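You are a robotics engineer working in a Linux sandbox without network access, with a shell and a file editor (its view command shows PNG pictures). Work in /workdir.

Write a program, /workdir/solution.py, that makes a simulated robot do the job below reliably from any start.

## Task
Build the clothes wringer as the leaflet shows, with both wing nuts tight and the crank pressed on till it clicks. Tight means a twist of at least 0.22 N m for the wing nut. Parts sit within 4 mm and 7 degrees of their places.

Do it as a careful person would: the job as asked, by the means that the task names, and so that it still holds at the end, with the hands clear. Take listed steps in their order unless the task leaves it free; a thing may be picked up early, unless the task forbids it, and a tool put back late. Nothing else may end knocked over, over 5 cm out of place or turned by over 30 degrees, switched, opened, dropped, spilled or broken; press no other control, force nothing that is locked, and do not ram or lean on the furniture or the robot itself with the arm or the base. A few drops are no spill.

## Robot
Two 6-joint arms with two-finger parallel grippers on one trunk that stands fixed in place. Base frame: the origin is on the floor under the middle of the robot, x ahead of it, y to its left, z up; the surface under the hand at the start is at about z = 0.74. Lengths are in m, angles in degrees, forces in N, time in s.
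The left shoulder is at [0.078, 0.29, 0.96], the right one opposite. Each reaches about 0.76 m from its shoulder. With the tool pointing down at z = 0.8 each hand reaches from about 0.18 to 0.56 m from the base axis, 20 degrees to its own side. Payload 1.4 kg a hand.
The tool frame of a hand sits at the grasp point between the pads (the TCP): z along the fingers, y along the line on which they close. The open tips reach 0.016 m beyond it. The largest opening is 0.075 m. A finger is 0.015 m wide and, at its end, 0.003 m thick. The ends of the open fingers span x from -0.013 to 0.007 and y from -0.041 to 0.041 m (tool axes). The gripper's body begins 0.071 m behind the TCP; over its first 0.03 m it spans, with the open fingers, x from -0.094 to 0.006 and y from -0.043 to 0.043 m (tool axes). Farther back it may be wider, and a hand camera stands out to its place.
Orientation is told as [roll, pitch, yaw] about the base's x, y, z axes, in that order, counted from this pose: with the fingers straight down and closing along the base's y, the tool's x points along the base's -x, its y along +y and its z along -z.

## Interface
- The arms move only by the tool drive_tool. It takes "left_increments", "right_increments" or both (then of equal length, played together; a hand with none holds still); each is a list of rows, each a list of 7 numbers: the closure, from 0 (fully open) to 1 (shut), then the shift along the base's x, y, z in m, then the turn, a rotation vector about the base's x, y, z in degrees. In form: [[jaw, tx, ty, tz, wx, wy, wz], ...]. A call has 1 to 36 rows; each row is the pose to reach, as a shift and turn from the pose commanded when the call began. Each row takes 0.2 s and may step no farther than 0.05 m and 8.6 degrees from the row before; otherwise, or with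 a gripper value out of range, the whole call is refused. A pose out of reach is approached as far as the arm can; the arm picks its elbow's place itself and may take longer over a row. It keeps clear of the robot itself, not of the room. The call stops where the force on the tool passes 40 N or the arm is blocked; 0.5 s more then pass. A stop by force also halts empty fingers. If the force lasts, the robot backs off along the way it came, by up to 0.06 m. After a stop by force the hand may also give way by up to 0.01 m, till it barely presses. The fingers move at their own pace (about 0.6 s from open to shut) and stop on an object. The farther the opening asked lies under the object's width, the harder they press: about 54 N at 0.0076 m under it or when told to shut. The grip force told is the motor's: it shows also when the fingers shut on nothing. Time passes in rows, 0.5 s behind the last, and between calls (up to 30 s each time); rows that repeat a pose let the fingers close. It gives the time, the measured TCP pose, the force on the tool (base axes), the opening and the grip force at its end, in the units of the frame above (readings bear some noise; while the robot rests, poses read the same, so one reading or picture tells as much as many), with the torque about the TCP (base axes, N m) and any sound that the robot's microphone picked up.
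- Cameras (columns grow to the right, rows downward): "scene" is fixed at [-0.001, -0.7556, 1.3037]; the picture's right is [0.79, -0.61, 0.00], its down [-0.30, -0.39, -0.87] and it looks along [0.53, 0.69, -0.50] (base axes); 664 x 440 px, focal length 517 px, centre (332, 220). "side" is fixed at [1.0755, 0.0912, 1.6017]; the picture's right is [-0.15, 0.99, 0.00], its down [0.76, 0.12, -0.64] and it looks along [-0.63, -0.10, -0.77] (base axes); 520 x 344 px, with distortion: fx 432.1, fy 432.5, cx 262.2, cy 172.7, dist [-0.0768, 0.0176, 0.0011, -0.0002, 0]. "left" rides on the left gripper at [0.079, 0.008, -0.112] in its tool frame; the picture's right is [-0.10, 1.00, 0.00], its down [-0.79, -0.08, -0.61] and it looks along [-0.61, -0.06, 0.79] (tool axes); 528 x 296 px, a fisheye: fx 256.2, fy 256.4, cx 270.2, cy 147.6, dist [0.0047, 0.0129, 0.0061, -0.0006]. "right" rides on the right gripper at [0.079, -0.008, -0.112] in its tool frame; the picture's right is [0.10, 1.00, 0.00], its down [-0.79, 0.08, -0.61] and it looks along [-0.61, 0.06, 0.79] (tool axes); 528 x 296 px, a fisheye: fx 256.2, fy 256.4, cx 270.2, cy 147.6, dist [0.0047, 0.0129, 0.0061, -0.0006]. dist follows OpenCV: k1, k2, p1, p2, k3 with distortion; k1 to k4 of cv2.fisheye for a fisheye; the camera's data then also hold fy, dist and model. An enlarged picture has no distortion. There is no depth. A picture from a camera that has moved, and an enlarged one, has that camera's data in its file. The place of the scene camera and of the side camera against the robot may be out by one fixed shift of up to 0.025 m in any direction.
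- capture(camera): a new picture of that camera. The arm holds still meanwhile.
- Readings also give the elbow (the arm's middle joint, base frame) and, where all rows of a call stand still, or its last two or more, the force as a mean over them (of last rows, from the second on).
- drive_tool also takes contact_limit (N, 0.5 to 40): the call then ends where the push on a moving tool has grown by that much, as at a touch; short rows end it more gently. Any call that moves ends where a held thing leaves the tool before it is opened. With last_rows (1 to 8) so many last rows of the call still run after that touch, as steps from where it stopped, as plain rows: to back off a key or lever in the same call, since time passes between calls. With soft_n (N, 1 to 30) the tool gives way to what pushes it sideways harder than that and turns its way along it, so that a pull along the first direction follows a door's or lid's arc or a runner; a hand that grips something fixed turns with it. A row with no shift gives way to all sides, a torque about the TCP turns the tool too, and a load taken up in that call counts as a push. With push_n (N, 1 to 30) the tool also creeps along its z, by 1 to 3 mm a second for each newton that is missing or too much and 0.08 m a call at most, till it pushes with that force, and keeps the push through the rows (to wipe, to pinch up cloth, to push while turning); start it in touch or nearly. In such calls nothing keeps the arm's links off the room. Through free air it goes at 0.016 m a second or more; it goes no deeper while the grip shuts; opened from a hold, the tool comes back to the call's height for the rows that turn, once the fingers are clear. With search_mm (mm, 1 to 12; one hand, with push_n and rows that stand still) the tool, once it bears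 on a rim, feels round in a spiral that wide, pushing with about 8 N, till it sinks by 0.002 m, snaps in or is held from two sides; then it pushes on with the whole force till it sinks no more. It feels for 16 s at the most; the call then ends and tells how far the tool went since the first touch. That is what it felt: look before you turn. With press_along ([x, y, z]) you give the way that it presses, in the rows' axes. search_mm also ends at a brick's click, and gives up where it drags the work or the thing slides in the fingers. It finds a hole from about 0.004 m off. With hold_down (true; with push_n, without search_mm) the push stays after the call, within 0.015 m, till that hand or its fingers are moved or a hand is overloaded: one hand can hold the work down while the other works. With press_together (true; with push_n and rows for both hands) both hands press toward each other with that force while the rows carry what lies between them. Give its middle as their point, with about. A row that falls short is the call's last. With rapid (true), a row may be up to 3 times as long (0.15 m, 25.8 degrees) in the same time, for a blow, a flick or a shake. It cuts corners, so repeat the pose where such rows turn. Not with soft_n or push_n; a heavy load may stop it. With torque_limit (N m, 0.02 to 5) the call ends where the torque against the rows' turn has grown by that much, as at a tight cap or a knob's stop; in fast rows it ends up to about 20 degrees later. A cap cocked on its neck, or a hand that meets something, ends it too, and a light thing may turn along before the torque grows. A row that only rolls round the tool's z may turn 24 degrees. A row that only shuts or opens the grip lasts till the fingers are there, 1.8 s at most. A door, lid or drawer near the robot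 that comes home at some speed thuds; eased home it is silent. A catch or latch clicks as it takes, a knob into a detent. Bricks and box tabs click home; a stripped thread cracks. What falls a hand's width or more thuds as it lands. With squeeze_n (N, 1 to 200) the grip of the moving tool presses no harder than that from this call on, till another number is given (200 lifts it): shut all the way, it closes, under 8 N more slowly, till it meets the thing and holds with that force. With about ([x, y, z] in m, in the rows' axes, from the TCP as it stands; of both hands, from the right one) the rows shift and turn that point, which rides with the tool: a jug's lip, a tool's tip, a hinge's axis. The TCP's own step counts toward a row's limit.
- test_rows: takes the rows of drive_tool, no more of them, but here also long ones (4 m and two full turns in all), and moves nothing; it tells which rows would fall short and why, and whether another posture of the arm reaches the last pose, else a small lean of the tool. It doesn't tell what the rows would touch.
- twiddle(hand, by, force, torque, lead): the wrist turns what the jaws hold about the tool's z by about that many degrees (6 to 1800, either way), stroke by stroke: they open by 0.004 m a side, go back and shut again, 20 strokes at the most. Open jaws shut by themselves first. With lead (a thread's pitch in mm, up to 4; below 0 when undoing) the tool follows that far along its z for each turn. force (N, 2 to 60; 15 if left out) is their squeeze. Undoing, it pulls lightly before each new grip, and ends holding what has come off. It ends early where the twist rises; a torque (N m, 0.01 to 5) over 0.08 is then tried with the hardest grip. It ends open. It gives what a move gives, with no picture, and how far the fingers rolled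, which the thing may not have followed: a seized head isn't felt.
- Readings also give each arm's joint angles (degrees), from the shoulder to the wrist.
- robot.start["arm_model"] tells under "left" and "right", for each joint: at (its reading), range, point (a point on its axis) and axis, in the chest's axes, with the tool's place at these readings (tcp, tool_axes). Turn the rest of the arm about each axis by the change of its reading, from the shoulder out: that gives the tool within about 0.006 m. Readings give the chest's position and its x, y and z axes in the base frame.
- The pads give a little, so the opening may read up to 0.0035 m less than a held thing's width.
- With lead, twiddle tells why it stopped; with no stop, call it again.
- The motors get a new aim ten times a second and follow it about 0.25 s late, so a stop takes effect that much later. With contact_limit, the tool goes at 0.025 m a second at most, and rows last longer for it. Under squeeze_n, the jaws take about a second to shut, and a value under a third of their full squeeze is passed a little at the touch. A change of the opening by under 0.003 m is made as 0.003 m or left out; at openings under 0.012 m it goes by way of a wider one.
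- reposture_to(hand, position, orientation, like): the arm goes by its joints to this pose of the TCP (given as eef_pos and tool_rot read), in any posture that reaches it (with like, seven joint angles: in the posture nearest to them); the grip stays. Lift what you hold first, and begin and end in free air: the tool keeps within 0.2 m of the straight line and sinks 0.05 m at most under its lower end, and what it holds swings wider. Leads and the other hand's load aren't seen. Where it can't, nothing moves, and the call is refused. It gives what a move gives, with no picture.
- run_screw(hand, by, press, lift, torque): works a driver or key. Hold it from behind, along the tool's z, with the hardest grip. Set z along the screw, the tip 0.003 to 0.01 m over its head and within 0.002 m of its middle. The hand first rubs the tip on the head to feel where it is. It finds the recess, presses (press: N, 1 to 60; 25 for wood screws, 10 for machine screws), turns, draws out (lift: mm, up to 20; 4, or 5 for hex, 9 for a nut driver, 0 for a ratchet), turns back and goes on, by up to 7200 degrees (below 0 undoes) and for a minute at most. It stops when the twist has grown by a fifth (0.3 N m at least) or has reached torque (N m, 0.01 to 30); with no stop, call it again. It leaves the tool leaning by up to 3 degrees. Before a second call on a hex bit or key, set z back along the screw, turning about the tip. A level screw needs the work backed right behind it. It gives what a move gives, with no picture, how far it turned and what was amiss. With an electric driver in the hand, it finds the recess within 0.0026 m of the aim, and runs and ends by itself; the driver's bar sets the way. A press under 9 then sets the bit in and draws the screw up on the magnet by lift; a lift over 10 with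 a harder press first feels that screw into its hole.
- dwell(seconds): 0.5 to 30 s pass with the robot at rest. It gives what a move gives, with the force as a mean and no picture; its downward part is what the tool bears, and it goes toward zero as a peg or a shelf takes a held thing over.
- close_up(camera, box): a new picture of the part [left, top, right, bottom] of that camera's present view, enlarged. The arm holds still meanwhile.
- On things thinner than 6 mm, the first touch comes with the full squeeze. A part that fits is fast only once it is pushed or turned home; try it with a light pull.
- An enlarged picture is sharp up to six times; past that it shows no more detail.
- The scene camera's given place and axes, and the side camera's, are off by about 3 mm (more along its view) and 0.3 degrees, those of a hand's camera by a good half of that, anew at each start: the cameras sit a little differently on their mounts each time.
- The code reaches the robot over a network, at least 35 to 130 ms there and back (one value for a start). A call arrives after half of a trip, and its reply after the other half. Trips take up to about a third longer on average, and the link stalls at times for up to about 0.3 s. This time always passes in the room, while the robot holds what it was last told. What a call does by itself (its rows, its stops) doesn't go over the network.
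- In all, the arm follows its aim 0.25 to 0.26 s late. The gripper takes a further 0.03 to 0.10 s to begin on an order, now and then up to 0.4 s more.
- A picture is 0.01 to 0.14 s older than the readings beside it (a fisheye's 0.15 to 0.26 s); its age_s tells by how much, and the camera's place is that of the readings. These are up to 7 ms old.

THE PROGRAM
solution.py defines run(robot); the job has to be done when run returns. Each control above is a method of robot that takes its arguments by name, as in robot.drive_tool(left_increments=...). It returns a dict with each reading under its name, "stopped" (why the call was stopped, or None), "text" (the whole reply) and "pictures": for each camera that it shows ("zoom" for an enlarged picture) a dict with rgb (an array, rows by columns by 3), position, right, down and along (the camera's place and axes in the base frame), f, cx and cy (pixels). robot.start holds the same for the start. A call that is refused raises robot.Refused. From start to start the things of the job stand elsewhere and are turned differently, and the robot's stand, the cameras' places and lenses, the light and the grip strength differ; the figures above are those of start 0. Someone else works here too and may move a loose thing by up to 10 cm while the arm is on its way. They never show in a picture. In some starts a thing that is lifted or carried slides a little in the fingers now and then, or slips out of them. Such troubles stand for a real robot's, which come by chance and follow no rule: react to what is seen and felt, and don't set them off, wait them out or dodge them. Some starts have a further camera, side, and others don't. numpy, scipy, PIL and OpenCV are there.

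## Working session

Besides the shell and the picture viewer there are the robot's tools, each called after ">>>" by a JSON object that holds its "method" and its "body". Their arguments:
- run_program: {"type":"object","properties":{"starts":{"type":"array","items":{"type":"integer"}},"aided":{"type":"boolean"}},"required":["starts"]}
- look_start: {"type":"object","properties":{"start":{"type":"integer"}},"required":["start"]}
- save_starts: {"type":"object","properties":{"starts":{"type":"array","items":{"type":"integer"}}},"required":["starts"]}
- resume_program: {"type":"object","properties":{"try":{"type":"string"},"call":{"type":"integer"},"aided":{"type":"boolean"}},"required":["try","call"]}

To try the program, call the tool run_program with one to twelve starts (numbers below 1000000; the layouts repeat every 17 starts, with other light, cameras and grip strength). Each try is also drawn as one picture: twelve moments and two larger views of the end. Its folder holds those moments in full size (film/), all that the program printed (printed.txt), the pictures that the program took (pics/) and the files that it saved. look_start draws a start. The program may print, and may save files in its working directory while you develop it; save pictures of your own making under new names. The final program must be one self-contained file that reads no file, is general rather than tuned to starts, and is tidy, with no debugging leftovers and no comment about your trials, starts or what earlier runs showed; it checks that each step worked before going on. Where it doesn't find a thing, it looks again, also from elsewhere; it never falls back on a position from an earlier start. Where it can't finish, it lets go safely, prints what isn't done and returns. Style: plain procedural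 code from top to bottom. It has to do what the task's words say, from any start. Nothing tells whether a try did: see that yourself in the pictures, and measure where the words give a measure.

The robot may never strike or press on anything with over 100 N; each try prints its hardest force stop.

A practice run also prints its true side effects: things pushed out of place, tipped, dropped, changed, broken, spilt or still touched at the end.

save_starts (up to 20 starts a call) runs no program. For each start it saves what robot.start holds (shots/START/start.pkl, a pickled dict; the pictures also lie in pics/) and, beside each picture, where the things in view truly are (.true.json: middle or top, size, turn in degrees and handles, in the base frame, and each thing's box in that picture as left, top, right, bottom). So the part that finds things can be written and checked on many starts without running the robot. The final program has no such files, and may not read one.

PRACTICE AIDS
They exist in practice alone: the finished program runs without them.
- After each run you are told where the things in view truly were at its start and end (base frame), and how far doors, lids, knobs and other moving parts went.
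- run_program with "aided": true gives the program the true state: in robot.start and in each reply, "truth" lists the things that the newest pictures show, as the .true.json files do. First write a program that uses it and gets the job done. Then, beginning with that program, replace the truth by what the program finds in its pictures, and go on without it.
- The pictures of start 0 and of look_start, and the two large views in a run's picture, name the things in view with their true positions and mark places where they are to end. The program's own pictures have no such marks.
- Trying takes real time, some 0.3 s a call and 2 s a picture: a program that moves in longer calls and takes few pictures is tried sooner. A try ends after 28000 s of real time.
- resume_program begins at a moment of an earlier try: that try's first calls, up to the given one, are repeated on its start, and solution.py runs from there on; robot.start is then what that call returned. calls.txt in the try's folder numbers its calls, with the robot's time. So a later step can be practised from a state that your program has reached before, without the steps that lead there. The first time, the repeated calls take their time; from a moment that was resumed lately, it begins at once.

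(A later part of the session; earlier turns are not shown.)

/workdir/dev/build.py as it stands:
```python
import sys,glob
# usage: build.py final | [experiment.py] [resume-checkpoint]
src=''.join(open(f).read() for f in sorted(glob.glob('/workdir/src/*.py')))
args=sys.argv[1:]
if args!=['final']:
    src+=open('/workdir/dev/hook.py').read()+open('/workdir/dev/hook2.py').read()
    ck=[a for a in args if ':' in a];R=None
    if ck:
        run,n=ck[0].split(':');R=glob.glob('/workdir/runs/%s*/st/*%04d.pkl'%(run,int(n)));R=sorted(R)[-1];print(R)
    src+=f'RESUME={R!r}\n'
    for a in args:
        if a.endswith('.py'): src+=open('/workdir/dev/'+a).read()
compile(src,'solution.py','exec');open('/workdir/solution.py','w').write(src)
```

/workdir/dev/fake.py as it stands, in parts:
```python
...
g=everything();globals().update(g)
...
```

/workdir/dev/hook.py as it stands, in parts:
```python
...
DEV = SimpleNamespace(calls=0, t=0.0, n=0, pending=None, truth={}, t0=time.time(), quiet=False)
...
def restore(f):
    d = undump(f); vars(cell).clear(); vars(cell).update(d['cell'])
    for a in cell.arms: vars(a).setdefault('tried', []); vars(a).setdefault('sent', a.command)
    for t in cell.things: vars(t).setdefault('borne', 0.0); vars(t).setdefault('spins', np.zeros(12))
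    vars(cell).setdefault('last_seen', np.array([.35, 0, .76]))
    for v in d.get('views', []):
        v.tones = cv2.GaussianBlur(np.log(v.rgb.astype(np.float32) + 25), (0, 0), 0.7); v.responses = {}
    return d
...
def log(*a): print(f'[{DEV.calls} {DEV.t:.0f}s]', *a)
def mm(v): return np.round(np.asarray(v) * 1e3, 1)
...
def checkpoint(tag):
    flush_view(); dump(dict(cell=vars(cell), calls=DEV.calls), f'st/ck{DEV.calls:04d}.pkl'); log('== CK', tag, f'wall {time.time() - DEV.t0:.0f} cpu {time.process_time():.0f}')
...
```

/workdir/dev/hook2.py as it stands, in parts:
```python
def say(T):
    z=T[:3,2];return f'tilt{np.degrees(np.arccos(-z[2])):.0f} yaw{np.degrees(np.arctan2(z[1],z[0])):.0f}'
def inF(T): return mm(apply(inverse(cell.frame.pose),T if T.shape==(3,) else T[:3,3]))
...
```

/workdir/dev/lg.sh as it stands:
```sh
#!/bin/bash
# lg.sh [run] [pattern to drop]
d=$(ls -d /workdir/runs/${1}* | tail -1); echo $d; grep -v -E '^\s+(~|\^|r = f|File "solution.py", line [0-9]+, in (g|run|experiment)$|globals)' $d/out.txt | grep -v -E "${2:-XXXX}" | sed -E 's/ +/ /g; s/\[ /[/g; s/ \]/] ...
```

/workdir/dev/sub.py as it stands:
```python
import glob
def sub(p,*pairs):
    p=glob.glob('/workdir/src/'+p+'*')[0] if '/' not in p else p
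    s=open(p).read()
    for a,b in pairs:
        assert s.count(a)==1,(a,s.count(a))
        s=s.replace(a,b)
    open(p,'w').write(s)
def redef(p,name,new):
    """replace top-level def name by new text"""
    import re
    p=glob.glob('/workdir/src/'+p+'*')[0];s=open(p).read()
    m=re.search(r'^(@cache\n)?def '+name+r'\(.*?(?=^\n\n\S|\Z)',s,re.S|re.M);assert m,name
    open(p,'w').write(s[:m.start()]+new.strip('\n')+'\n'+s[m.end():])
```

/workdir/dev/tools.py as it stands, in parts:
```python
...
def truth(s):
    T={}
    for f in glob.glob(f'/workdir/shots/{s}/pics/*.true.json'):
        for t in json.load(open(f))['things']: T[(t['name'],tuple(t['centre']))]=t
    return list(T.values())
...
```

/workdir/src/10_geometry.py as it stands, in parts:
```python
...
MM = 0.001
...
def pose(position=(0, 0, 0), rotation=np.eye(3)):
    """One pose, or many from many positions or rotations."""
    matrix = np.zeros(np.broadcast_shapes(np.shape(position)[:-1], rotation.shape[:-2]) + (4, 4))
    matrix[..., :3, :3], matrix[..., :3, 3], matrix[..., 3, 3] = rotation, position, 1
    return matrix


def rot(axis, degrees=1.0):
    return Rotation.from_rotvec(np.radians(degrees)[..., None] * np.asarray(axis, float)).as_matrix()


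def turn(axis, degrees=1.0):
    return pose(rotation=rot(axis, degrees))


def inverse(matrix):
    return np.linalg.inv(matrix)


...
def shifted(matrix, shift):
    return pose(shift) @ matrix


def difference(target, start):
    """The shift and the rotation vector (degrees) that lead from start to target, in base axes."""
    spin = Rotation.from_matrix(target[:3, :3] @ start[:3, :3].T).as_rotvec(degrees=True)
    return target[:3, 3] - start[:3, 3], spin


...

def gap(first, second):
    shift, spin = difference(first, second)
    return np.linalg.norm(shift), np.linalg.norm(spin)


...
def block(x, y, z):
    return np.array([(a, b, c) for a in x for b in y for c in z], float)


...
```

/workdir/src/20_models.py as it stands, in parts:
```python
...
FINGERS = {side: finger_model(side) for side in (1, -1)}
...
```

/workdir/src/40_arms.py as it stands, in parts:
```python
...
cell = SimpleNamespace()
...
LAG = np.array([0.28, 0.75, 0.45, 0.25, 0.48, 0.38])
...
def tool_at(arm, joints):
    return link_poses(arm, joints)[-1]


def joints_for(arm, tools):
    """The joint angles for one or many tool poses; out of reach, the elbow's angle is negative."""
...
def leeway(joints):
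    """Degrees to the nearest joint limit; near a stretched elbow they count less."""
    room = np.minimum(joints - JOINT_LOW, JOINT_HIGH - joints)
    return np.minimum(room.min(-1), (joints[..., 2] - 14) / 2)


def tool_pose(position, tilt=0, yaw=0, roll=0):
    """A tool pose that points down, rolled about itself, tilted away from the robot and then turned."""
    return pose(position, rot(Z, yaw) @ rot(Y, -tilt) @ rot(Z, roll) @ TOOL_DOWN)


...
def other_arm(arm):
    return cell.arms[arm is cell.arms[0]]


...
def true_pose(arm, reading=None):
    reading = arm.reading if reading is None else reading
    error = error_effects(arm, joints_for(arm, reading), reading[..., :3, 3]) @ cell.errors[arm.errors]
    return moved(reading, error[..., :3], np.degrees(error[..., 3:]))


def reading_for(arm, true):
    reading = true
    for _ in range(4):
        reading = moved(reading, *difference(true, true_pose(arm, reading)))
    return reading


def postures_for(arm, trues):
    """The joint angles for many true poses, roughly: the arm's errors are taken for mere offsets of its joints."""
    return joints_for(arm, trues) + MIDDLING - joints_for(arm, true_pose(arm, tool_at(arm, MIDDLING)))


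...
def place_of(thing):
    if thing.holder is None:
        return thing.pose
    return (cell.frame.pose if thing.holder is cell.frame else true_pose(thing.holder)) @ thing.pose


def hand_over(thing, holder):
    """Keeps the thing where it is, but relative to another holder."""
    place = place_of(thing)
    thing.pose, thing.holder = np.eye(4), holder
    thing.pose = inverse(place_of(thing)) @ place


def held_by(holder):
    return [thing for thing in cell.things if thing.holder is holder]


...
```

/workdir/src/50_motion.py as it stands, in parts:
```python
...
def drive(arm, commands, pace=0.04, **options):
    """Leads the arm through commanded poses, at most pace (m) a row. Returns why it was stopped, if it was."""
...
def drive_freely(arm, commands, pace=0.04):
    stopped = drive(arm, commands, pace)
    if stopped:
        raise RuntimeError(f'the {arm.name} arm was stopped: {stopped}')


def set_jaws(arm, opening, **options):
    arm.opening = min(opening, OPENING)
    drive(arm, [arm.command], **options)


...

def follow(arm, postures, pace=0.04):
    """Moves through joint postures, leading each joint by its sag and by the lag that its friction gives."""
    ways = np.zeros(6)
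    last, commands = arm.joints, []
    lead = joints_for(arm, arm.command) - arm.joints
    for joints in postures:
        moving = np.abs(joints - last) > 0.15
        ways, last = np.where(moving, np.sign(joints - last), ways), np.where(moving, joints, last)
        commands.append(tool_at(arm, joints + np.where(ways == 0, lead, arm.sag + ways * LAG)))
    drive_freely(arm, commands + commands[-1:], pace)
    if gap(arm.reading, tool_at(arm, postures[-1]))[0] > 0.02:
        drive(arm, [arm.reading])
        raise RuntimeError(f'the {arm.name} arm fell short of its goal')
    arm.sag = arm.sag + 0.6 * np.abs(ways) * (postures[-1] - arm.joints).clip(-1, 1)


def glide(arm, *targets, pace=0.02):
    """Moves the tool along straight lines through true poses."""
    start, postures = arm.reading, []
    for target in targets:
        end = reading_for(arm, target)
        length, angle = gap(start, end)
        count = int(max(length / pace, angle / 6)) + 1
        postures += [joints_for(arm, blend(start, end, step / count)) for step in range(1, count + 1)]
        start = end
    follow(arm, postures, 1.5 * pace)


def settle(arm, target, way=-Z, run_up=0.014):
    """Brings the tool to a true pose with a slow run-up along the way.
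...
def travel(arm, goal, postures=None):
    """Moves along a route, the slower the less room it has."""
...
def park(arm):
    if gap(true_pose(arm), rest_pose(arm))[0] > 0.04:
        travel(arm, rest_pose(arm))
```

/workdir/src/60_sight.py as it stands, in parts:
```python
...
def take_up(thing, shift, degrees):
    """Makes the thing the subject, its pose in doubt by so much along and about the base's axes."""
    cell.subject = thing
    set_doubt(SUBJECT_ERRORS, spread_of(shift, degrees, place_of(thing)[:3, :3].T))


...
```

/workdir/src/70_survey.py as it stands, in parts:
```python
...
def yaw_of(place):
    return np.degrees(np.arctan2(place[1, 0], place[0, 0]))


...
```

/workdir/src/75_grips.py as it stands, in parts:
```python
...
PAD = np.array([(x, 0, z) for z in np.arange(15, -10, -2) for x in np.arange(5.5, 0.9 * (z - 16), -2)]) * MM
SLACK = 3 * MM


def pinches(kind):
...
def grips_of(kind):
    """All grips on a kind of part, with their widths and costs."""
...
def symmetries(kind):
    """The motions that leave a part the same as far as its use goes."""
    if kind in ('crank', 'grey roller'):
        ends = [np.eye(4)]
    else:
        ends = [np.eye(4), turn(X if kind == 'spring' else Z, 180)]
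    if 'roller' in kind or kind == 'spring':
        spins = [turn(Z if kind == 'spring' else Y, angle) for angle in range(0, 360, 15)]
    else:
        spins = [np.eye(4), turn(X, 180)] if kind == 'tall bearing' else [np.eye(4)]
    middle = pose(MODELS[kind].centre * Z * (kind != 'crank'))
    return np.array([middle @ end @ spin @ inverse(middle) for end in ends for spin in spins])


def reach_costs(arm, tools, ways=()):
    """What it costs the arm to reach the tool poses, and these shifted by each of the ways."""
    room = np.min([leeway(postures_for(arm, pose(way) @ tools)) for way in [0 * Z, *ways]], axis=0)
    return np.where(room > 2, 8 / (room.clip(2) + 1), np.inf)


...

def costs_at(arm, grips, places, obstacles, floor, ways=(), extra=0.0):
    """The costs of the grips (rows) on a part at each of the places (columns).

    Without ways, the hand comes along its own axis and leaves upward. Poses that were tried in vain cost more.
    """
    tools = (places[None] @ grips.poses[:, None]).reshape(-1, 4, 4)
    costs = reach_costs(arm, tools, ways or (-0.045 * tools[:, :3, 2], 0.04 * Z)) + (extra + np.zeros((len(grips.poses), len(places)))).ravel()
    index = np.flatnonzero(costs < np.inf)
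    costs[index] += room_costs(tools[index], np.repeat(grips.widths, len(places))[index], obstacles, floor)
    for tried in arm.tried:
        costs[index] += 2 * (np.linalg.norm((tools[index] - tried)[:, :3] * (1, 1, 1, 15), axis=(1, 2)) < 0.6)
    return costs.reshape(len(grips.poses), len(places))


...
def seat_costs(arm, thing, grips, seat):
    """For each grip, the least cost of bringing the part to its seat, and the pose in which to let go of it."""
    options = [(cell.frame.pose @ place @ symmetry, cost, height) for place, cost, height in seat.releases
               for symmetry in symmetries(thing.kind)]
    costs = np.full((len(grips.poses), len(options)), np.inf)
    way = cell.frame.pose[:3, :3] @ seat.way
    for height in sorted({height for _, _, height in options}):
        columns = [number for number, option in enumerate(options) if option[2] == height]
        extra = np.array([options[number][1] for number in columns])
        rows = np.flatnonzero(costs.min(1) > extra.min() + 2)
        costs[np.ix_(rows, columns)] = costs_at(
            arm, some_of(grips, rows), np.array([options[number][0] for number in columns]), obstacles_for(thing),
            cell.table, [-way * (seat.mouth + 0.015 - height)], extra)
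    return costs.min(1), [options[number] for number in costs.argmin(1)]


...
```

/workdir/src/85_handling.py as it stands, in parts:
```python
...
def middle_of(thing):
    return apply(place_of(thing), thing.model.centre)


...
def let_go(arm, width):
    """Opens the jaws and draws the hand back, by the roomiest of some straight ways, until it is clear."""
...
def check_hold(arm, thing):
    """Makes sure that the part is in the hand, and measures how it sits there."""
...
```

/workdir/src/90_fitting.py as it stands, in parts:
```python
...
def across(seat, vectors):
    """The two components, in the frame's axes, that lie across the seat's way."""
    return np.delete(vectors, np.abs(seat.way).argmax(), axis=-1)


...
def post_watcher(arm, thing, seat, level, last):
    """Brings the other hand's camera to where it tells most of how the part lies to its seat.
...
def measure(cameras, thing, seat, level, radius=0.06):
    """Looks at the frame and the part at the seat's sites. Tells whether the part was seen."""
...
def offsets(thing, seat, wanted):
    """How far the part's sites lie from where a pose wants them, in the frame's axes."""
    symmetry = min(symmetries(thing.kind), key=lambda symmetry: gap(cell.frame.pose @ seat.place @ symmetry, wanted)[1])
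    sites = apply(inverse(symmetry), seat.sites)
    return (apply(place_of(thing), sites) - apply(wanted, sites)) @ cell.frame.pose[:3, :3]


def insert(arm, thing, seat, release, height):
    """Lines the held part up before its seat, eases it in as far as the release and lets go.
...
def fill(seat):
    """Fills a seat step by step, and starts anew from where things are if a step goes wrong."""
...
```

```bash
cd /workdir; python3 - <<'E'
import sys;sys.path.insert(0,'dev')
from sub import *
sub('75',("""def reach_costs(arm, tools, ways=()):
    \"\"\"What it costs the arm to reach the tool poses, and these shifted by each of the ways.\"\"\"
    room = np.min([leeway(postures_for(arm, pose(way) @ tools)) for way in [0 * Z, *ways]], axis=0)""",
"""def reach_costs(arm, tools, motions=()):
    \"\"\"What it costs the arm to reach the tool poses, and these after each of the motions.\"\"\"
    room = np.min([leeway(postures_for(arm, motion @ tools)) for motion in [np.eye(4), *motions]], axis=0)"""),
("def costs_at(arm, grips, places, obstacles, floor, ways=(), extra=0.0):","def costs_at(arm, grips, places, obstacles, floor, motions=(), extra=0.0):"),
("Without ways, the hand comes along","Without motions to make there, the hand comes along"),
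("""    costs = reach_costs(arm, tools, ways or (-0.045 * tools[:, :3, 2], 0.04 * Z)) + (extra + np.zeros((len(grips.poses), len(places)))).ravel()
""","""    costs = reach_costs(arm, tools, motions or (pose(-0.045 * tools[:, :3, 2]), pose(0.04 * Z)))
    costs += (extra + np.zeros((len(grips.poses), len(places)))).ravel()
"""),
("""    way = cell.frame.pose[:3, :3] @ seat.way
    for height""","""    way = cell.frame.pose[:3, :3] @ seat.way
    strokes = [about(cell.frame.pose @ seat.place, turn(Z, -STROKE))] * (thing.kind == 'wing nut')
    for height"""),
("cell.table, [-way * (seat.mouth + 0.015 - height)], extra)","cell.table, [pose(-way * (seat.mouth + 0.015 - height)), *strokes], extra)"),
("""    if 'roller' in kind or kind == 'spring':
        spins = [turn(Z if kind == 'spring' else Y, angle) for angle in range(0, 360, 15)]""",
"""    if 'roller' in kind or kind == 'spring':
        spins = [turn(Z if kind == 'spring' else Y, angle) for angle in range(0, 360, 15)]
    elif kind == 'wing nut':
        spins = [turn(Z, angle) for angle in range(0, 180, 10)]"""),
("SLACK = 3 * MM\n","SLACK = 3 * MM\nSTROKE = 80\n"))
sub('10',("def gap(first","def about(place, motion):\n    \"\"\"A motion given in the axes of a pose, as a motion in the base frame.\"\"\"\n    return place @ motion @ inverse(place)\n\n\ndef gap(first"))
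E
cat > dev/x6.py <<'E'
def tr():
    T=DEV.truth if isinstance(DEV.truth,list) else DEV.truth.get('things',[])
    return [{k:v for k,v in t.items() if k not in('box','name')} for t in T if 'nut' in t['name']]
def experiment(robot):
    seat=cell.seats[12]
    def insert_(arm,thing,seat,release,height):
        log('READY',arm.name,say(cell.frame.pose@release@inverse(thing.pose)),thing.width);checkpoint('held')
        def tool_at_level(level): return cell.frame.pose@shifted(release,(height-level)*seat.way)@inverse(thing.pose)
        park(other_arm(arm));hover=seat.mouth+4*MM;way=-Z
        travel(arm,tool_at_level(hover+.014));check_hold(arm,thing);measure([arm],thing,seat,hover+.014)
        cameras=[other_arm(arm)]*post_watcher(arm,thing,seat,hover+.014,tool_at_level(height))+[arm]
        measure(cameras[:-1],thing,seat,hover+.014,.2);measure(cameras[:-1],thing,seat,hover+.014)
        for _ in range(6):
            settle(arm,tool_at_level(hover),way);measure(cameras,thing,seat,hover,.04)
            if (np.abs(across(seat,offsets(thing,seat,tool_at_level(hover)@thing.pose)))<seat.aim).all(): break
        checkpoint('hover');log(tr())
        for k in range(3):
            drive(arm,[shifted(arm.command,-.003*Z)]*3,.002);measure(cameras,thing,seat,.008,.04);log(tr())
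        checkpoint('down')
        seat.part=thing
    globals()['insert']=insert_
    fill(seat)
E
python3 - <<'E'
import sys;sys.path.insert(0,'/workdir/dev')
from fake import *
restore('/workdir/runs/024_start0/st/ck0467.pkl');g['fresh_seats']()
for t in held_by(None): print(t.kind,inF(middle_of(t)),difference(t.pose,np.eye(4))[1])
for k in (12,13):
    t0=time.time();th,arm,grip=g['choose_pick']([t for t in held_by(None) if t.kind=='wing nut'],cell.seats[k]);print(time.time()-t0,arm.name,inF(middle_of(th)),grip.widths,say(place_of(th)@grip.poses[0]),say(grip.poses[0]),g['seat_costs'](arm,th,grip,cell.seats[k])[0])
print(len(grips_of('wing nut').poses))
E
```

```text
frame [  0.   -0.  103.4] [-0.    0.04  3.54]
parts board [-158.6    0.     0.8] [-0.22 -0.03  0.25]
crank [-181.4 -251.2   18.8] [-69.5  -64.15 -65.66]
feed board [ -75.8 -450.3   21.9] [-0.08 -0.23 90.63]
feed board [-35.  354.2  24. ] [-0.24  0.08 90.29]
wing nut [-202.2 -122.9   16.8] [ 0.37 -0.2  90.65]
wing nut [-182.2  129.    14.4] [   4.99 -126.16 -125.27]
1.6013071537017822 left [-202.2 -122.9   16.8] [0.04] tilt50 yaw1 tilt50 yaw-90 [0.91]
0.756206750869751 right [-202.2 -122.9   16.8] [0.04] tilt50 yaw1 tilt50 yaw-90 [1.1]
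812
```

```bash
cd /workdir; python3 dev/build.py x6.py 024:467
```

```text
/workdir/runs/024_start0/st/ck0467.pkl
```

>>> {"method": "resume_program", "body": {"try": "024_start0", "call": 467, "aided": true}}

```text
start 0: the program ran to its end; ended at 803 s after 36 calls; force stops 0; side effects: wr nut1 is still touched; picture: runs/025_start0/film.png
truly, at the start (base frame, m): wringer frame middle [0.555, 0.01, 0.843], turned -90.0 degrees; drip pan middle [0.555, -0.227, 0.759], turned 0.0 degrees; bottom bearing middle [0.428, 0.01, 0.758], turned 2.0 degrees; tall bearing middle [0.423, 0.156, 0.77], turned -90.0 degrees; pinned bearing middle [0.423, 0.098, 0.764], turned -90.0 degrees; coil spring middle [0.357, 0.084, 0.763], turned -55.0 degrees; feed board middle [0.495, 0.385, 0.761], turned 0.0 degrees; bottom bearing middle [0.334, 0.04, 0.758], turned -77.0 degrees; tall bearing middle [0.401, -0.138, 0.77], turned -56.0 degrees; pinned bearing middle [0.423, -0.078, 0.764], turned -90.0 degrees; coil spring middle [0.321, -0.039, 0.755], turned 87.0 degrees; feed board middle [0.495, -0.418, 0.761], turned 0.0 degrees; grey roller middle [0.493, 0.226, 0.77], turned -90.0 degrees; cream roller middle [0.495, 0.306, 0.77], turned -90.0 degrees; red bridge middle [0.537, -0.35, 0.762], turned -1.0 degrees; wing nut middle [0.36, 0.151, 0.756], turned -177.0 degrees
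truly, at the end (base frame, m): wringer frame middle [0.546, 0.034, 0.843], turned -87.0 degrees; drip pan middle [0.545, 0.034, 0.764], turned 93.0 degrees; tall bearing middle [0.54, 0.159, 0.853], turned -87.0 degrees; pinned bearing middle [0.54, 0.159, 0.891], turned -87.0 degrees; coil spring middle [0.541, 0.16, 0.909], turned 24.0 degrees; feed board middle [0.495, 0.385, 0.761], turned 0.0 degrees; bottom bearing middle [0.553, -0.091, 0.82], turned -87.0 degrees; tall bearing middle [0.552, -0.091, 0.853], turned -87.0 degrees; pinned bearing middle [0.553, -0.091, 0.891], turned -87.0 degrees; coil spring middle [0.553, -0.091, 0.909], turned -17.0 degrees; feed board middle [0.495, -0.418, 0.761], turned 0.0 degrees; grey roller middle [0.546, 0.022, 0.83], turned -177.0 degrees; cream roller middle [0.545, 0.036, 0.875], turned -177.0 degrees; red bridge middle [0.546, 0.034, 0.931], turned 93.0 degrees; wing nut middle [0.363, 0.151, 0.755], turned -177.0 degrees; wing nut middle [0.52, 0.158, 0.953], turned -67.0 degrees
```

```bash
cd /workdir; dev/lg.sh "" " fit "; cat dev/ov.py | head -30
```

```text
/workdir/runs/025_start0
[468 760s] TAKE l wing nut [-202.2 -122.9 16.8] w36 tilt50 yaw1 [0. 1.8 17.8]
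[476 773s] took 34.7 err[-9.9 -252.3 2.2] [0. -0.3 -0.2] [-0.3 0. 0.]
[478 775s] READY left tilt49 yaw24 0.035500000000000004
[478 775s] == CK held wall 213 cpu 4
[481 779s] M l L27 [-20.5 123.5 226.2] [-0.6 1.2 0.] v [1.9] err[155.3 5.1 221.2] F [-0. 0. 1.]
[484 786s] M r UNSEEN L27 [-20.8 123.9 224.7] [-0.6 1.3 0.] v [1.9] err[154.8 5.5 219.8] F [-2. 1. 0.]
[485 786s] M r L27 [-20.4 124. 224.7] [-0.6 1.4 -0.2] v [1.1] err[155.3 5.6 219.8] F [-2. 1. 0.]
[486 789s] settle l [-0.9 -0.5 -3.] [0.3 0.5 -0.]
[488 789s] M rl L13 [-22.2 125.4 207.1] [0.5 0.5 0.1] v [1.] err[153.3 6.8 202.1] F [0. -1. 1.]
[489 792s] settle l [-0.5 -0.8 1.7] [-0.2 -0.5 0.1]
[491 792s] M rl L13 [-21.4 125.2 211.9] [-0.2 -0.5 0.2] v [0.7] err[153.9 6.7 207.] F [0. 0. -0.]
[492 796s] settle l [-0.2 0.6 1.5] [-0.2 0.1 -0.]
[494 796s] M rl L13 [-20.8 126.5 211.8] [-0.1 0.1 -0.] v [0.7] err[154.6 8. 206.8] F [-1. -1. 1.]
[494 796s] == CK hover wall 246 cpu 9
[494 796s] [{'centre': [0.363, 0.151, 0.755], 'size': [0.036, 0.016, 0.021], 'yaw': -177.0, 'tilt': 90, 'foot_top_z': [0.742, 0.768]}]
[497 798s] M rl L8 [-20.7 127.5 208.4] [-0.2 0. 0.1] v [0.7] err[154.6 9.1 203.5] F [0. -0. 0.]
[497 798s] [{'centre': [0.363, 0.151, 0.755], 'size': [0.036, 0.016, 0.021], 'yaw': -177.0, 'tilt': 90, 'foot_top_z': [0.742, 0.768]}]
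[500 800s] M rl L8 [-20.3 126.5 205.6] [-0.5 -0.1 0.] v [0.6] err[155.1 8.1 200.7] F [0. -0. 1.]
[500 800s] [{'centre': [0.363, 0.151, 0.755], 'size': [0.036, 0.016, 0.021], 'yaw': -177.0, 'tilt': 90, 'foot_top_z': [0.742, 0.768]}]
[503 802s] M rl L8 [-20.3 126.1 204.1] [-0.4 0.1 -0.2] v [0.6] err[155.1 7.7 199.1] F [-0. -1. 3.]
[503 802s] [{'centre': [0.363, 0.151, 0.755], 'size': [0.036, 0.016, 0.021], 'yaw': -177.0, 'tilt': 90, 'foot_top_z': [0.742, 0.768]}]
[503 802s] == CK down wall 265 cpu 11
[503 802s] == CK wing nut wall 265 cpu 11
[503 802s] END wall 265 cpu 11
# ov.py RUN ncols scale n n1-n2 ... (prefix r: raw picture; f: film) -> v/s.png
import sys;sys.path.insert(0,'/workdir/dev')
from tools import *
d=rundir(sys.argv[1] if sys.argv[1]!='last' else '');nc=int(sys.argv[2]);sc=float(sys.argv[3]);ims=[];G=None
have=sorted(int(os.path.basename(f)[:4]) for f in glob.glob(d+'/ov/*.jpg'))
for a in sys.argv[4:]:
    if a[0]=='f': ims.append(cv2.imread(sorted(glob.glob(d+'/film/*'))[int(a[1:])]));continue
    raw=a[0]=='r';a=a.lstrip('r');lo,hi=(map(int,a.split('-')) if '-' in a else (int(a),int(a)))
    for n in have:
        if lo<=n<=hi:
            if raw:
                G=G or everything();im=G['undump'](d+'/st/%04d.pkl'%n)['views'][0].rgb[:,:,::-1].copy();cv2.putText(im,str(n),(3,14),0,.5,(0,0,255),1)
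            else: im=cv2.imread(d+'/ov/%04d.jpg'%n)
            ims.append(im)
tile([cv2.resize(i,None,fx=sc,fy=sc,interpolation=cv2.INTER_AREA if sc<1 else cv2.INTER_CUBIC) for i in ims],nc)
```

```bash
cd /workdir; python3 dev/ov.py last 3 1 r493 r494 r502 493 502 r503
```

```text
(no output)
```

View /workdir/v/s.png

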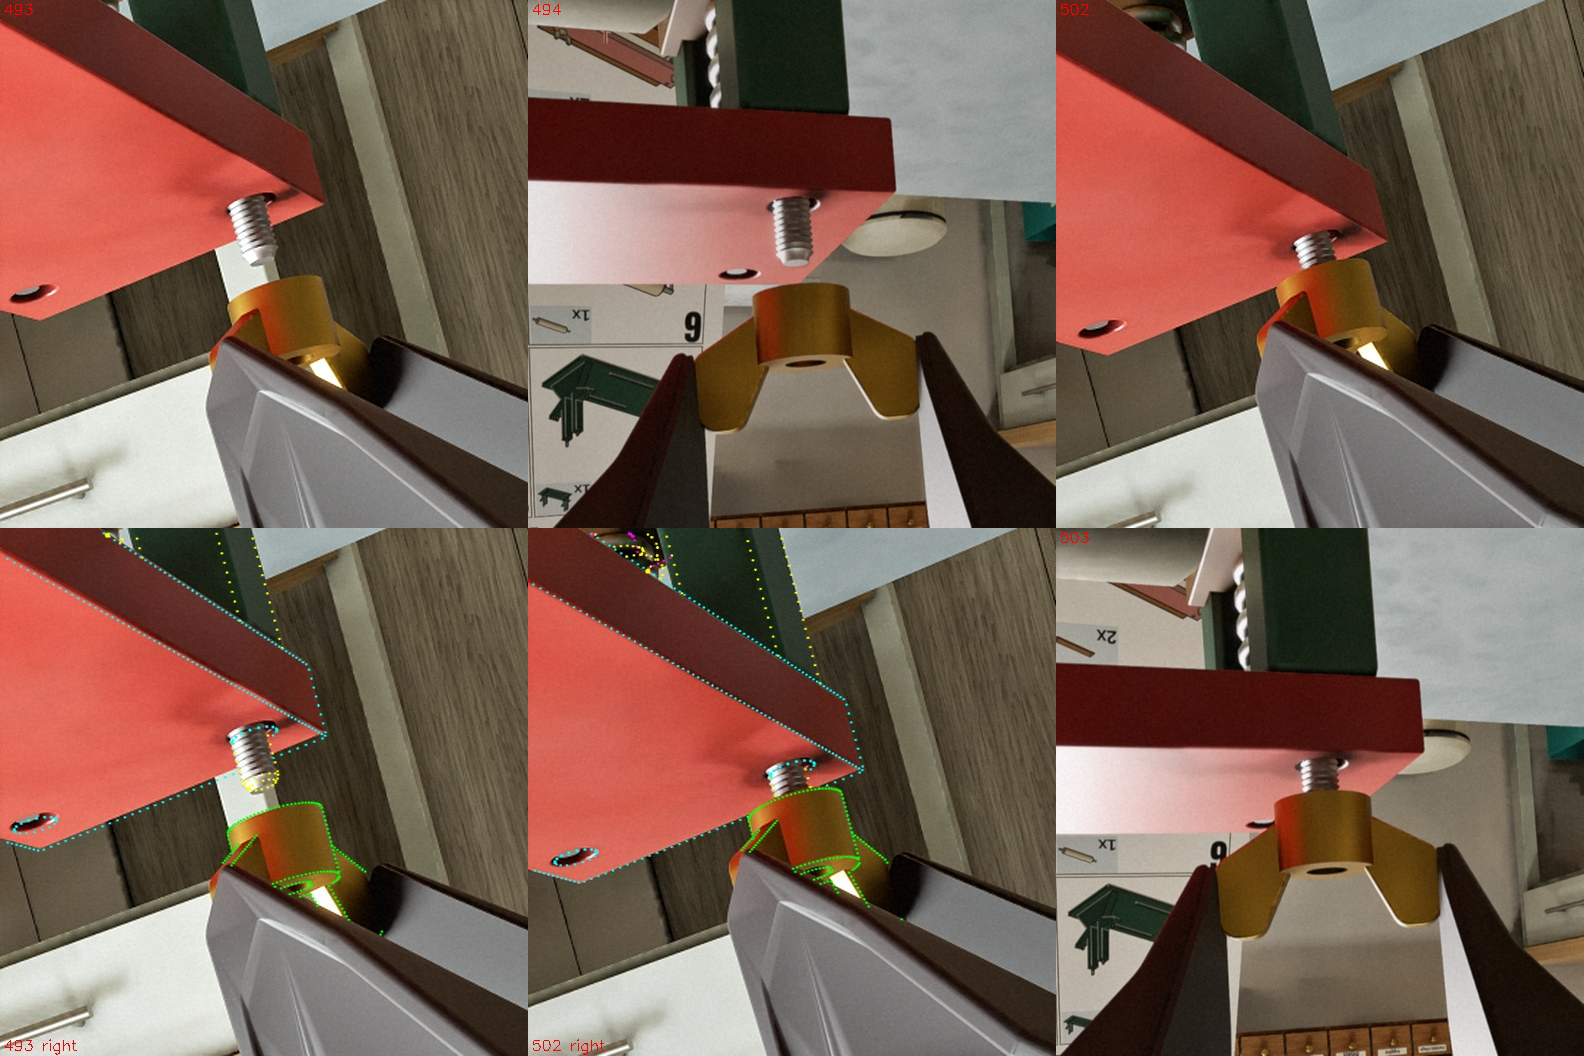

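```bash
cd /workdir; cat > dev/x6.py <<'E'
def tr():
    T=DEV.truth if isinstance(DEV.truth,list) else DEV.truth.get('things',[])
    return [(t['centre'],t['yaw'],t.get('tilt')) for t in T if 'nut' in t['name']]
def experiment(robot):
    seat=cell.seats[12];arm=cell.arms[0];thing=held_by(arm)[0];cameras=[cell.arms[1],arm];seat.part=None
    axis=cell.frame.pose@seat.place
    T0=shifted(true_pose(arm),-.002*Z);sag=arm.sag
    def rep(): log('   yaw',round(yaw_of(inverse(cell.frame.pose)@place_of(thing)),1),'tq',arm.torque,'w',mm(arm.width))
    for a in (25,50,75,100):
        glide(arm,*[about(axis,turn(Z,-b))@T0 for b in np.arange(a-20,a+1,5)],pace=.01);arm.sag=sag
        measure(cameras,thing,seat,.006,.04);rep()
    checkpoint('turned')
    for k in range(3):
        drive(arm,[shifted(arm.command,.003*Z)]*3,.002);measure(cameras,thing,seat,.008,.04);rep()
    checkpoint('pulled')
E
python3 dev/build.py x6.py 025:503
```

```text
/workdir/runs/025_start0/st/ck0503.pkl
```

>>> {"method": "resume_program", "body": {"try": "025_start0", "call": 503}}

```text
start 0: the program ran to its end; ended at 821 s after 21 calls; force stops 0; side effects: wr nut1 is still touched; picture: runs/026_start0/film.png
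truly, at the start (base frame, m): wringer frame middle [0.555, 0.01, 0.843], turned -90.0 degrees; drip pan middle [0.555, -0.227, 0.759], turned 0.0 degrees; bottom bearing middle [0.428, 0.01, 0.758], turned 2.0 degrees; tall bearing middle [0.423, 0.156, 0.77], turned -90.0 degrees; pinned bearing middle [0.423, 0.098, 0.764], turned -90.0 degrees; coil spring middle [0.357, 0.084, 0.763], turned -55.0 degrees; feed board middle [0.495, 0.385, 0.761], turned 0.0 degrees; bottom bearing middle [0.334, 0.04, 0.758], turned -77.0 degrees; tall bearing middle [0.401, -0.138, 0.77], turned -56.0 degrees; pinned bearing middle [0.423, -0.078, 0.764], turned -90.0 degrees; coil spring middle [0.321, -0.039, 0.755], turned 87.0 degrees; feed board middle [0.495, -0.418, 0.761], turned 0.0 degrees; grey roller middle [0.493, 0.226, 0.77], turned -90.0 degrees; cream roller middle [0.495, 0.306, 0.77], turned -90.0 degrees; red bridge middle [0.537, -0.35, 0.762], turned -1.0 degrees; wing nut middle [0.36, 0.151, 0.756], turned -177.0 degrees
truly, at the end (base frame, m): wringer frame middle [0.546, 0.034, 0.843], turned -87.0 degrees; drip pan middle [0.545, 0.034, 0.764], turned 93.0 degrees; tall bearing middle [0.54, 0.159, 0.853], turned -87.0 degrees; pinned bearing middle [0.54, 0.159, 0.891], turned -87.0 degrees; coil spring middle [0.541, 0.16, 0.909], turned 24.0 degrees; feed board middle [0.495, 0.385, 0.761], turned 0.0 degrees; bottom bearing middle [0.553, -0.091, 0.82], turned -87.0 degrees; tall bearing middle [0.552, -0.091, 0.853], turned -87.0 degrees; pinned bearing middle [0.553, -0.091, 0.891], turned -87.0 degrees; coil spring middle [0.553, -0.091, 0.909], turned -17.0 degrees; feed board middle [0.495, -0.418, 0.761], turned 0.0 degrees; grey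 roller middle [0.546, 0.022, 0.83], turned -177.0 degrees; cream roller middle [0.545, 0.036, 0.875], turned -177.0 degrees; red bridge middle [0.546, 0.034, 0.931], turned 93.0 degrees; wing nut middle [0.363, 0.151, 0.755], turned -177.0 degrees; wing nut middle [0.52, 0.158, 0.953], turned -169.0 degrees
```

```bash
cd /workdir; dev/lg.sh "" " fit "
```

```text
/workdir/runs/026_start0
[506 805s] M rl L6 [-20.5 125.7 203.6] [-0.1 0.1 -4.8] v [0.7] F [1. -2. 0.]
[506 805s] yaw 85.2 tq [-0.02 -0.01 0.05] w 34.7
[509 808s] M rl L6 [-20.7 125.6 203.8] [-0.2 -0.1 -0.] v [0.6] F [-3. -0. -1.]
[509 808s] yaw 60.0 tq [0.06 -0.06 0.08] w 34.7
[512 810s] M rl L6 [-20.4 125.4 203.8] [-0.4 -0.2 4.9] v [0.7] F [-3. -1. -0.]
[512 810s] yaw 34.9 tq [-0.02 0.03 0.09] w 34.7
[515 813s] M rl L6 [-20.4 125.6 203.7] [0.1 0.2 -0.7] v [1.1] F [-3. -1. 0.]
[515 813s] yaw 9.3 tq [-0.02 -0.01 0.04] w 34.7
[515 813s] == CK turned wall 81 cpu 4
[518 816s] M rl L8 [-20.4 125.8 204.1] [0.1 0.1 -0.8] v [1.] F [-4. -3. -2.]
[518 816s] yaw 9.2 tq [0.01 0.02 0.02] w 34.7
[521 818s] M rl L8 [-20.4 125.9 203.6] [0.2 0.4 -1.3] v [0.9] F [-4. -1. -3.]
[521 818s] yaw 8.7 tq [0.01 -0.19 0.] w 34.7
[524 820s] M rl L8 [-20.2 125.9 203.6] [0.2 0.4 -1.5] v [0.9] F [-1. -0. -2.]
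[524 820s] yaw 8.5 tq [-0.01 -0.16 0.] w 34.7
[524 820s] == CK pulled wall 103 cpu 6
[524 820s] END wall 103 cpu 6
```

```bash
cd /workdir; cat > dev/x6.py <<'E'
def tr():
    T=DEV.truth if isinstance(DEV.truth,list) else DEV.truth.get('things',[])
    return [(t['centre'],t['yaw'],t.get('tilt')) for t in T if 'nut' in t['name']]
def experiment(robot):
    seat=cell.seats[12];arm=cell.arms[0];thing=held_by(arm)[0];cameras=[cell.arms[1],arm];seat.part=None
    def rep(): log('   yaw',round(yaw_of(inverse(cell.frame.pose)@place_of(thing)),1),'F',arm.force,'tq',arm.torque,'w',mm(arm.width),tr())
    hand_over(thing,cell.frame);let_go(arm,thing.width);take_up(thing,.001,3);measure(cameras,thing,seat,.006,.04);rep()
    set_jaws(arm,0)
    tips=np.vstack([FINGERS[s].outline for s in (1,-1)])
    base=place_of(thing)[:3,3];heading=np.degrees(np.arctan2(*(base-arm.foot)[1::-1]))
    for tilt in range(0,70,5):
        T=tool_pose(base+.015*Z,tilt,heading)
        if leeway(postures_for(arm,pose(block((-.02,.02),(-.02,.02),(0,.02)))@T)).min()>3: break
    p=tips@T[:3,:3].T;low=p[:,2].min();c=p[p[:,2]<low+.007];P=np.r_[(c.min(0)+c.max(0))[:2]/2,low];log('tilt',tilt,mm(P))
    a0=yaw_of(place_of(thing))+70
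    def at(a): return pose(base+rot(Z,a0-a)@X*.015+(.010-a/360*.001)*Z-P,T[:3,:3])
    travel(arm,shifted(at(0),.025*Z));measure(cameras,thing,seat,.006,.04);glide(arm,at(0),pace=.007);measure(cameras,thing,seat,.006,.04);rep()
    checkpoint('poised');sag=arm.sag;a=0
    for k in range(10):
        ways=np.zeros(6);last=arm.joints;C=[]
        for b in np.arange(a+20,a+281,20):
            j=joints_for(arm,reading_for(arm,at(b)));ways=np.where(np.abs(j-last)>.15,np.sign(j-last),ways);last=j;C.append(tool_at(arm,j+sag+ways*LAG))
        st=drive(arm,C,contact_limit=7);a+=280
        r=true_pose(arm)[:3,3]+P-base;ang=np.degrees(np.arctan2(r[1],r[0]))
        log('crank',a,'lag',round((ang-(a0-a)+180)%360-180),'r',mm(np.hypot(*r[:2])),'z',mm(r[2]))
        thing.pose=inverse(cell.frame.pose)@pose(place_of(thing)[:3,3]-.00078*Z,rot(Z,ang-25));take_up(thing,(.0003,.0003,.001),(.3,.3,15))
        measure(cameras,thing,seat,.004,.04);rep()
        if st: break
    checkpoint('wound')
E
python3 dev/build.py x6.py 026:515
```

```text
/workdir/runs/026_start0/st/ck0515.pkl
```

>>> {"method": "resume_program", "body": {"try": "026_start0", "call": 515, "aided": true}}

```text
start 0: the program ran to its end; ended at 829 s after 14 calls; force stops 0; side effects: none; picture: runs/027_start0/film.png
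truly, at the start (base frame, m): wringer frame middle [0.555, 0.01, 0.843], turned -90.0 degrees; drip pan middle [0.555, -0.227, 0.759], turned 0.0 degrees; bottom bearing middle [0.428, 0.01, 0.758], turned 2.0 degrees; tall bearing middle [0.423, 0.156, 0.77], turned -90.0 degrees; pinned bearing middle [0.423, 0.098, 0.764], turned -90.0 degrees; coil spring middle [0.357, 0.084, 0.763], turned -55.0 degrees; feed board middle [0.495, 0.385, 0.761], turned 0.0 degrees; bottom bearing middle [0.334, 0.04, 0.758], turned -77.0 degrees; tall bearing middle [0.401, -0.138, 0.77], turned -56.0 degrees; pinned bearing middle [0.423, -0.078, 0.764], turned -90.0 degrees; coil spring middle [0.321, -0.039, 0.755], turned 87.0 degrees; feed board middle [0.495, -0.418, 0.761], turned 0.0 degrees; grey roller middle [0.493, 0.226, 0.77], turned -90.0 degrees; cream roller middle [0.495, 0.306, 0.77], turned -90.0 degrees; red bridge middle [0.537, -0.35, 0.762], turned -1.0 degrees; wing nut middle [0.36, 0.151, 0.756], turned -177.0 degrees
truly, at the end (base frame, m): wringer frame middle [0.546, 0.034, 0.843], turned -87.0 degrees; drip pan middle [0.545, 0.034, 0.764], turned 93.0 degrees; bottom bearing middle [0.54, 0.159, 0.82], turned 93.0 degrees; tall bearing middle [0.54, 0.159, 0.853], turned -87.0 degrees; pinned bearing middle [0.54, 0.159, 0.891], turned -87.0 degrees; coil spring middle [0.541, 0.16, 0.909], turned 24.0 degrees; feed board middle [0.495, 0.385, 0.761], turned 0.0 degrees; bottom bearing middle [0.553, -0.091, 0.82], turned -87.0 degrees; tall bearing middle [0.552, -0.091, 0.853], turned -87.0 degrees; pinned bearing middle [0.553, -0.091, 0.891], turned -87.0 degrees; coil spring middle [0.553, -0.091, 0.909], turned -17.0 degrees; feed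 board middle [0.495, -0.418, 0.761], turned 0.0 degrees; grey roller middle [0.546, 0.022, 0.83], turned -177.0 degrees; cream roller middle [0.545, 0.036, 0.875], turned -177.0 degrees; red bridge middle [0.546, 0.034, 0.931], turned 93.0 degrees; wing nut middle [0.363, 0.151, 0.755], turned -177.0 degrees
```

```bash
cd /workdir; dev/lg.sh "" " fit "
```

```text
/workdir/runs/027_start0
[519 817s] M rl L6 [-20.3 125.6 203.6] [-0.3 -0.2 -0.1] v [1.] err[155.3 7.2 198.7] F 
[519 817s] yaw 9.9 F [-1.6 -1.1 -2.1] tq [0.03 -0.01 0.] w 57.7 [([0.363, 0.151, 0.755], -177.0, 90)]
[520 819s] tilt 25 [2.5 -0.4 -17.2]
[523 823s] M rl L6 [-20.5 125.7 203.3] [-0.4 -0.2 -0.4] v [0.6] err[155.1 7.3 198.4] F 
[526 826s] M rl L6 [-20.5 125.7 203.4] [-0.4 -0.2 -0.4] v [0.4] err[155.1 7.3 198.4] F 
[526 826s] yaw 9.6 F [3.7 -0.9 1.] tq [0.07 0.01 -0.02] w 0.0 [([0.363, 0.151, 0.755], -177.0, 90)]
[526 826s] == CK poised wall 43 cpu 4
[527 828s] STOPPED stopped in row 2 (left hand): the force on the tool changed by as much as was asked; the commanded pose now lies on the row's line, as far along as the tool got
[527 828s] crank 280 lag -95 r 12.9 z 9.0
[529 828s] M rl L4 [-20.6 125.5 203.7] [-0.1 -0.1 -0.2] v [0.4] err[155.1 7.1 198.7] F 
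[529 828s] yaw 9.8 F [3.6 -0.7 1.2] tq [0.04 0.02 0.02] w 0.0 [([0.363, 0.151, 0.755], -177.0, 90)]
[529 828s] == CK wound wall 47 cpu 5
[529 828s] END wall 47 cpu 5
```

```bash
cd /workdir; python3 - <<'E'
import sys;sys.path.insert(0,'dev')
from sub import *
sub('50',("def follow(arm, postures, pace=0.04):","def follow(arm, postures, pace=0.04, in_touch=False):"),
("""    drive_freely(arm, commands + commands[-1:], pace)
    if gap(arm.reading""","""    drive_freely(arm, commands + commands[-1:], pace)
    if in_touch:
        return
    if gap(arm.reading"""),
("def glide(arm, *targets, pace=0.02):","def glide(arm, *targets, pace=0.02, in_touch=False):"),
("    follow(arm, postures, 1.5 * pace)","    follow(arm, postures, 1.5 * pace, in_touch)"))
E
cat > dev/x6.py <<'E'
def tr():
    T=DEV.truth if isinstance(DEV.truth,list) else DEV.truth.get('things',[])
    return [(t['centre'],t['yaw'],t.get('tilt')) for t in T if 'nut' in t['name']][1:]
def experiment(robot):
    seat=cell.seats[12];arm=cell.arms[0];thing=cell.subject;cameras=[cell.arms[1],arm];seat.part=None
    def rep(): log('   yaw',round(yaw_of(inverse(cell.frame.pose)@place_of(thing)),1),'F',arm.force,'tq',arm.torque,'w',mm(arm.width),tr())
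    tips=np.vstack([FINGERS[s].outline for s in (1,-1)])
    base=place_of(thing)[:3,3];heading=np.degrees(np.arctan2(*(base-arm.foot)[1::-1]))
    T=tool_pose(base,25,heading)
    p=tips@T[:3,:3].T;low=p[:,2].min();c=p[p[:,2]<low+.007];P=np.r_[(c.min(0)+c.max(0))[:2]/2,low]
    a0=yaw_of(place_of(thing))+70
    def at(a): return pose(base+rot(Z,a0-a)@X*.015+(.010-a/360*.001)*Z-P,T[:3,:3])
    a=0
    for k in range(40):
        glide(arm,*[at(b) for b in a+np.arange(22.5,91,22.5)],in_touch=True);a+=90
        r=true_pose(arm)[:3,3]+P-base;ang=np.degrees(np.arctan2(r[1],r[0]));lag=(ang-(a0-a)+180)%360-180
        log('crank',round(a),'lag',round(lag),'r',mm(np.hypot(*r[:2])),'z',mm(r[2]),arm.force);a-=lag
        if k%4==3 or lag>50:
            thing.pose=inverse(cell.frame.pose)@pose(base-a/360*.001*Z,rot(Z,ang-25));take_up(thing,(.0003,.0003,.001),(.3,.3,15))
            measure(cameras,thing,seat,.004,.04);rep()
        if lag>50: break
    checkpoint('wound')
E
python3 dev/build.py x6.py 027:526
```

```text
/workdir/runs/027_start0/st/ck0526.pkl
```

>>> {"method": "resume_program", "body": {"try": "027_start0", "call": 526}}

```text
start 0: the program ran to its end; ended at 830 s after 4 calls; force stops 0; side effects: wr nut1 is still touched; picture: runs/028_start0/film.png
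truly, at the start (base frame, m): wringer frame middle [0.555, 0.01, 0.843], turned -90.0 degrees; drip pan middle [0.555, -0.227, 0.759], turned 0.0 degrees; bottom bearing middle [0.428, 0.01, 0.758], turned 2.0 degrees; tall bearing middle [0.423, 0.156, 0.77], turned -90.0 degrees; pinned bearing middle [0.423, 0.098, 0.764], turned -90.0 degrees; coil spring middle [0.357, 0.084, 0.763], turned -55.0 degrees; feed board middle [0.495, 0.385, 0.761], turned 0.0 degrees; bottom bearing middle [0.334, 0.04, 0.758], turned -77.0 degrees; tall bearing middle [0.401, -0.138, 0.77], turned -56.0 degrees; pinned bearing middle [0.423, -0.078, 0.764], turned -90.0 degrees; coil spring middle [0.321, -0.039, 0.755], turned 87.0 degrees; feed board middle [0.495, -0.418, 0.761], turned 0.0 degrees; grey roller middle [0.493, 0.226, 0.77], turned -90.0 degrees; cream roller middle [0.495, 0.306, 0.77], turned -90.0 degrees; red bridge middle [0.537, -0.35, 0.762], turned -1.0 degrees; wing nut middle [0.36, 0.151, 0.756], turned -177.0 degrees
truly, at the end (base frame, m): wringer frame middle [0.546, 0.034, 0.843], turned -87.0 degrees; drip pan middle [0.545, 0.034, 0.764], turned 93.0 degrees; bottom bearing middle [0.54, 0.159, 0.82], turned 93.0 degrees; tall bearing middle [0.54, 0.159, 0.853], turned -87.0 degrees; pinned bearing middle [0.54, 0.159, 0.891], turned -87.0 degrees; coil spring middle [0.541, 0.16, 0.909], turned 24.0 degrees; feed board middle [0.495, 0.385, 0.761], turned 0.0 degrees; bottom bearing middle [0.553, -0.091, 0.82], turned -87.0 degrees; tall bearing middle [0.552, -0.091, 0.853], turned -87.0 degrees; pinned bearing middle [0.553, -0.091, 0.891], turned -87.0 degrees; coil spring middle [0.553, -0.091, 0.909], turned -17.0 degrees; feed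 board middle [0.495, -0.418, 0.761], turned 0.0 degrees; grey roller middle [0.546, 0.022, 0.83], turned -177.0 degrees; cream roller middle [0.545, 0.036, 0.875], turned -177.0 degrees; red bridge middle [0.546, 0.034, 0.931], turned 93.0 degrees; wing nut middle [0.363, 0.151, 0.755], turned -177.0 degrees
```

```bash
cd /workdir; dev/lg.sh "" " fit "
```

```text
/workdir/runs/028_start0
[527 828s] crank 90 lag 29 r 17.2 z 12.2 [-3.8 2.1 -2.]
[528 829s] crank 151 lag 77 r 16.0 z 11.8 [4.2 2.1 0.5]
[530 829s] M rl L4 [-20.5 125.5 203.8] [-0.1 -0.1 -2.4] v [0.4] F 
[530 829s] yaw -2.4 F [4.2 2.1 0.5] tq [0. 0.01 -0.01] w 0.0 []
[530 829s] == CK wound wall 19 cpu 2
[530 829s] END wall 19 cpu 2
```

```bash
cd /workdir; python3 dev/ov.py 027 2 1 r525 r526; cp v/s.png v/a.png;  python3 dev/ov.py 028 2 1 r529 r530; python3 -c "
import cv2,numpy as np
cv2.imwrite('v/s.png',np.vstack([cv2.imread('v/a.png'),cv2.imread('v/s.png')]))"; tail -5 runs/028_start0/calls.txt | cut -c1-600
```

```text
526 826.1 s close_up
527 827.7 s drive_tool
528 829.4 s drive_tool
529 829.5 s close_up
530 829.9 s close_up
```

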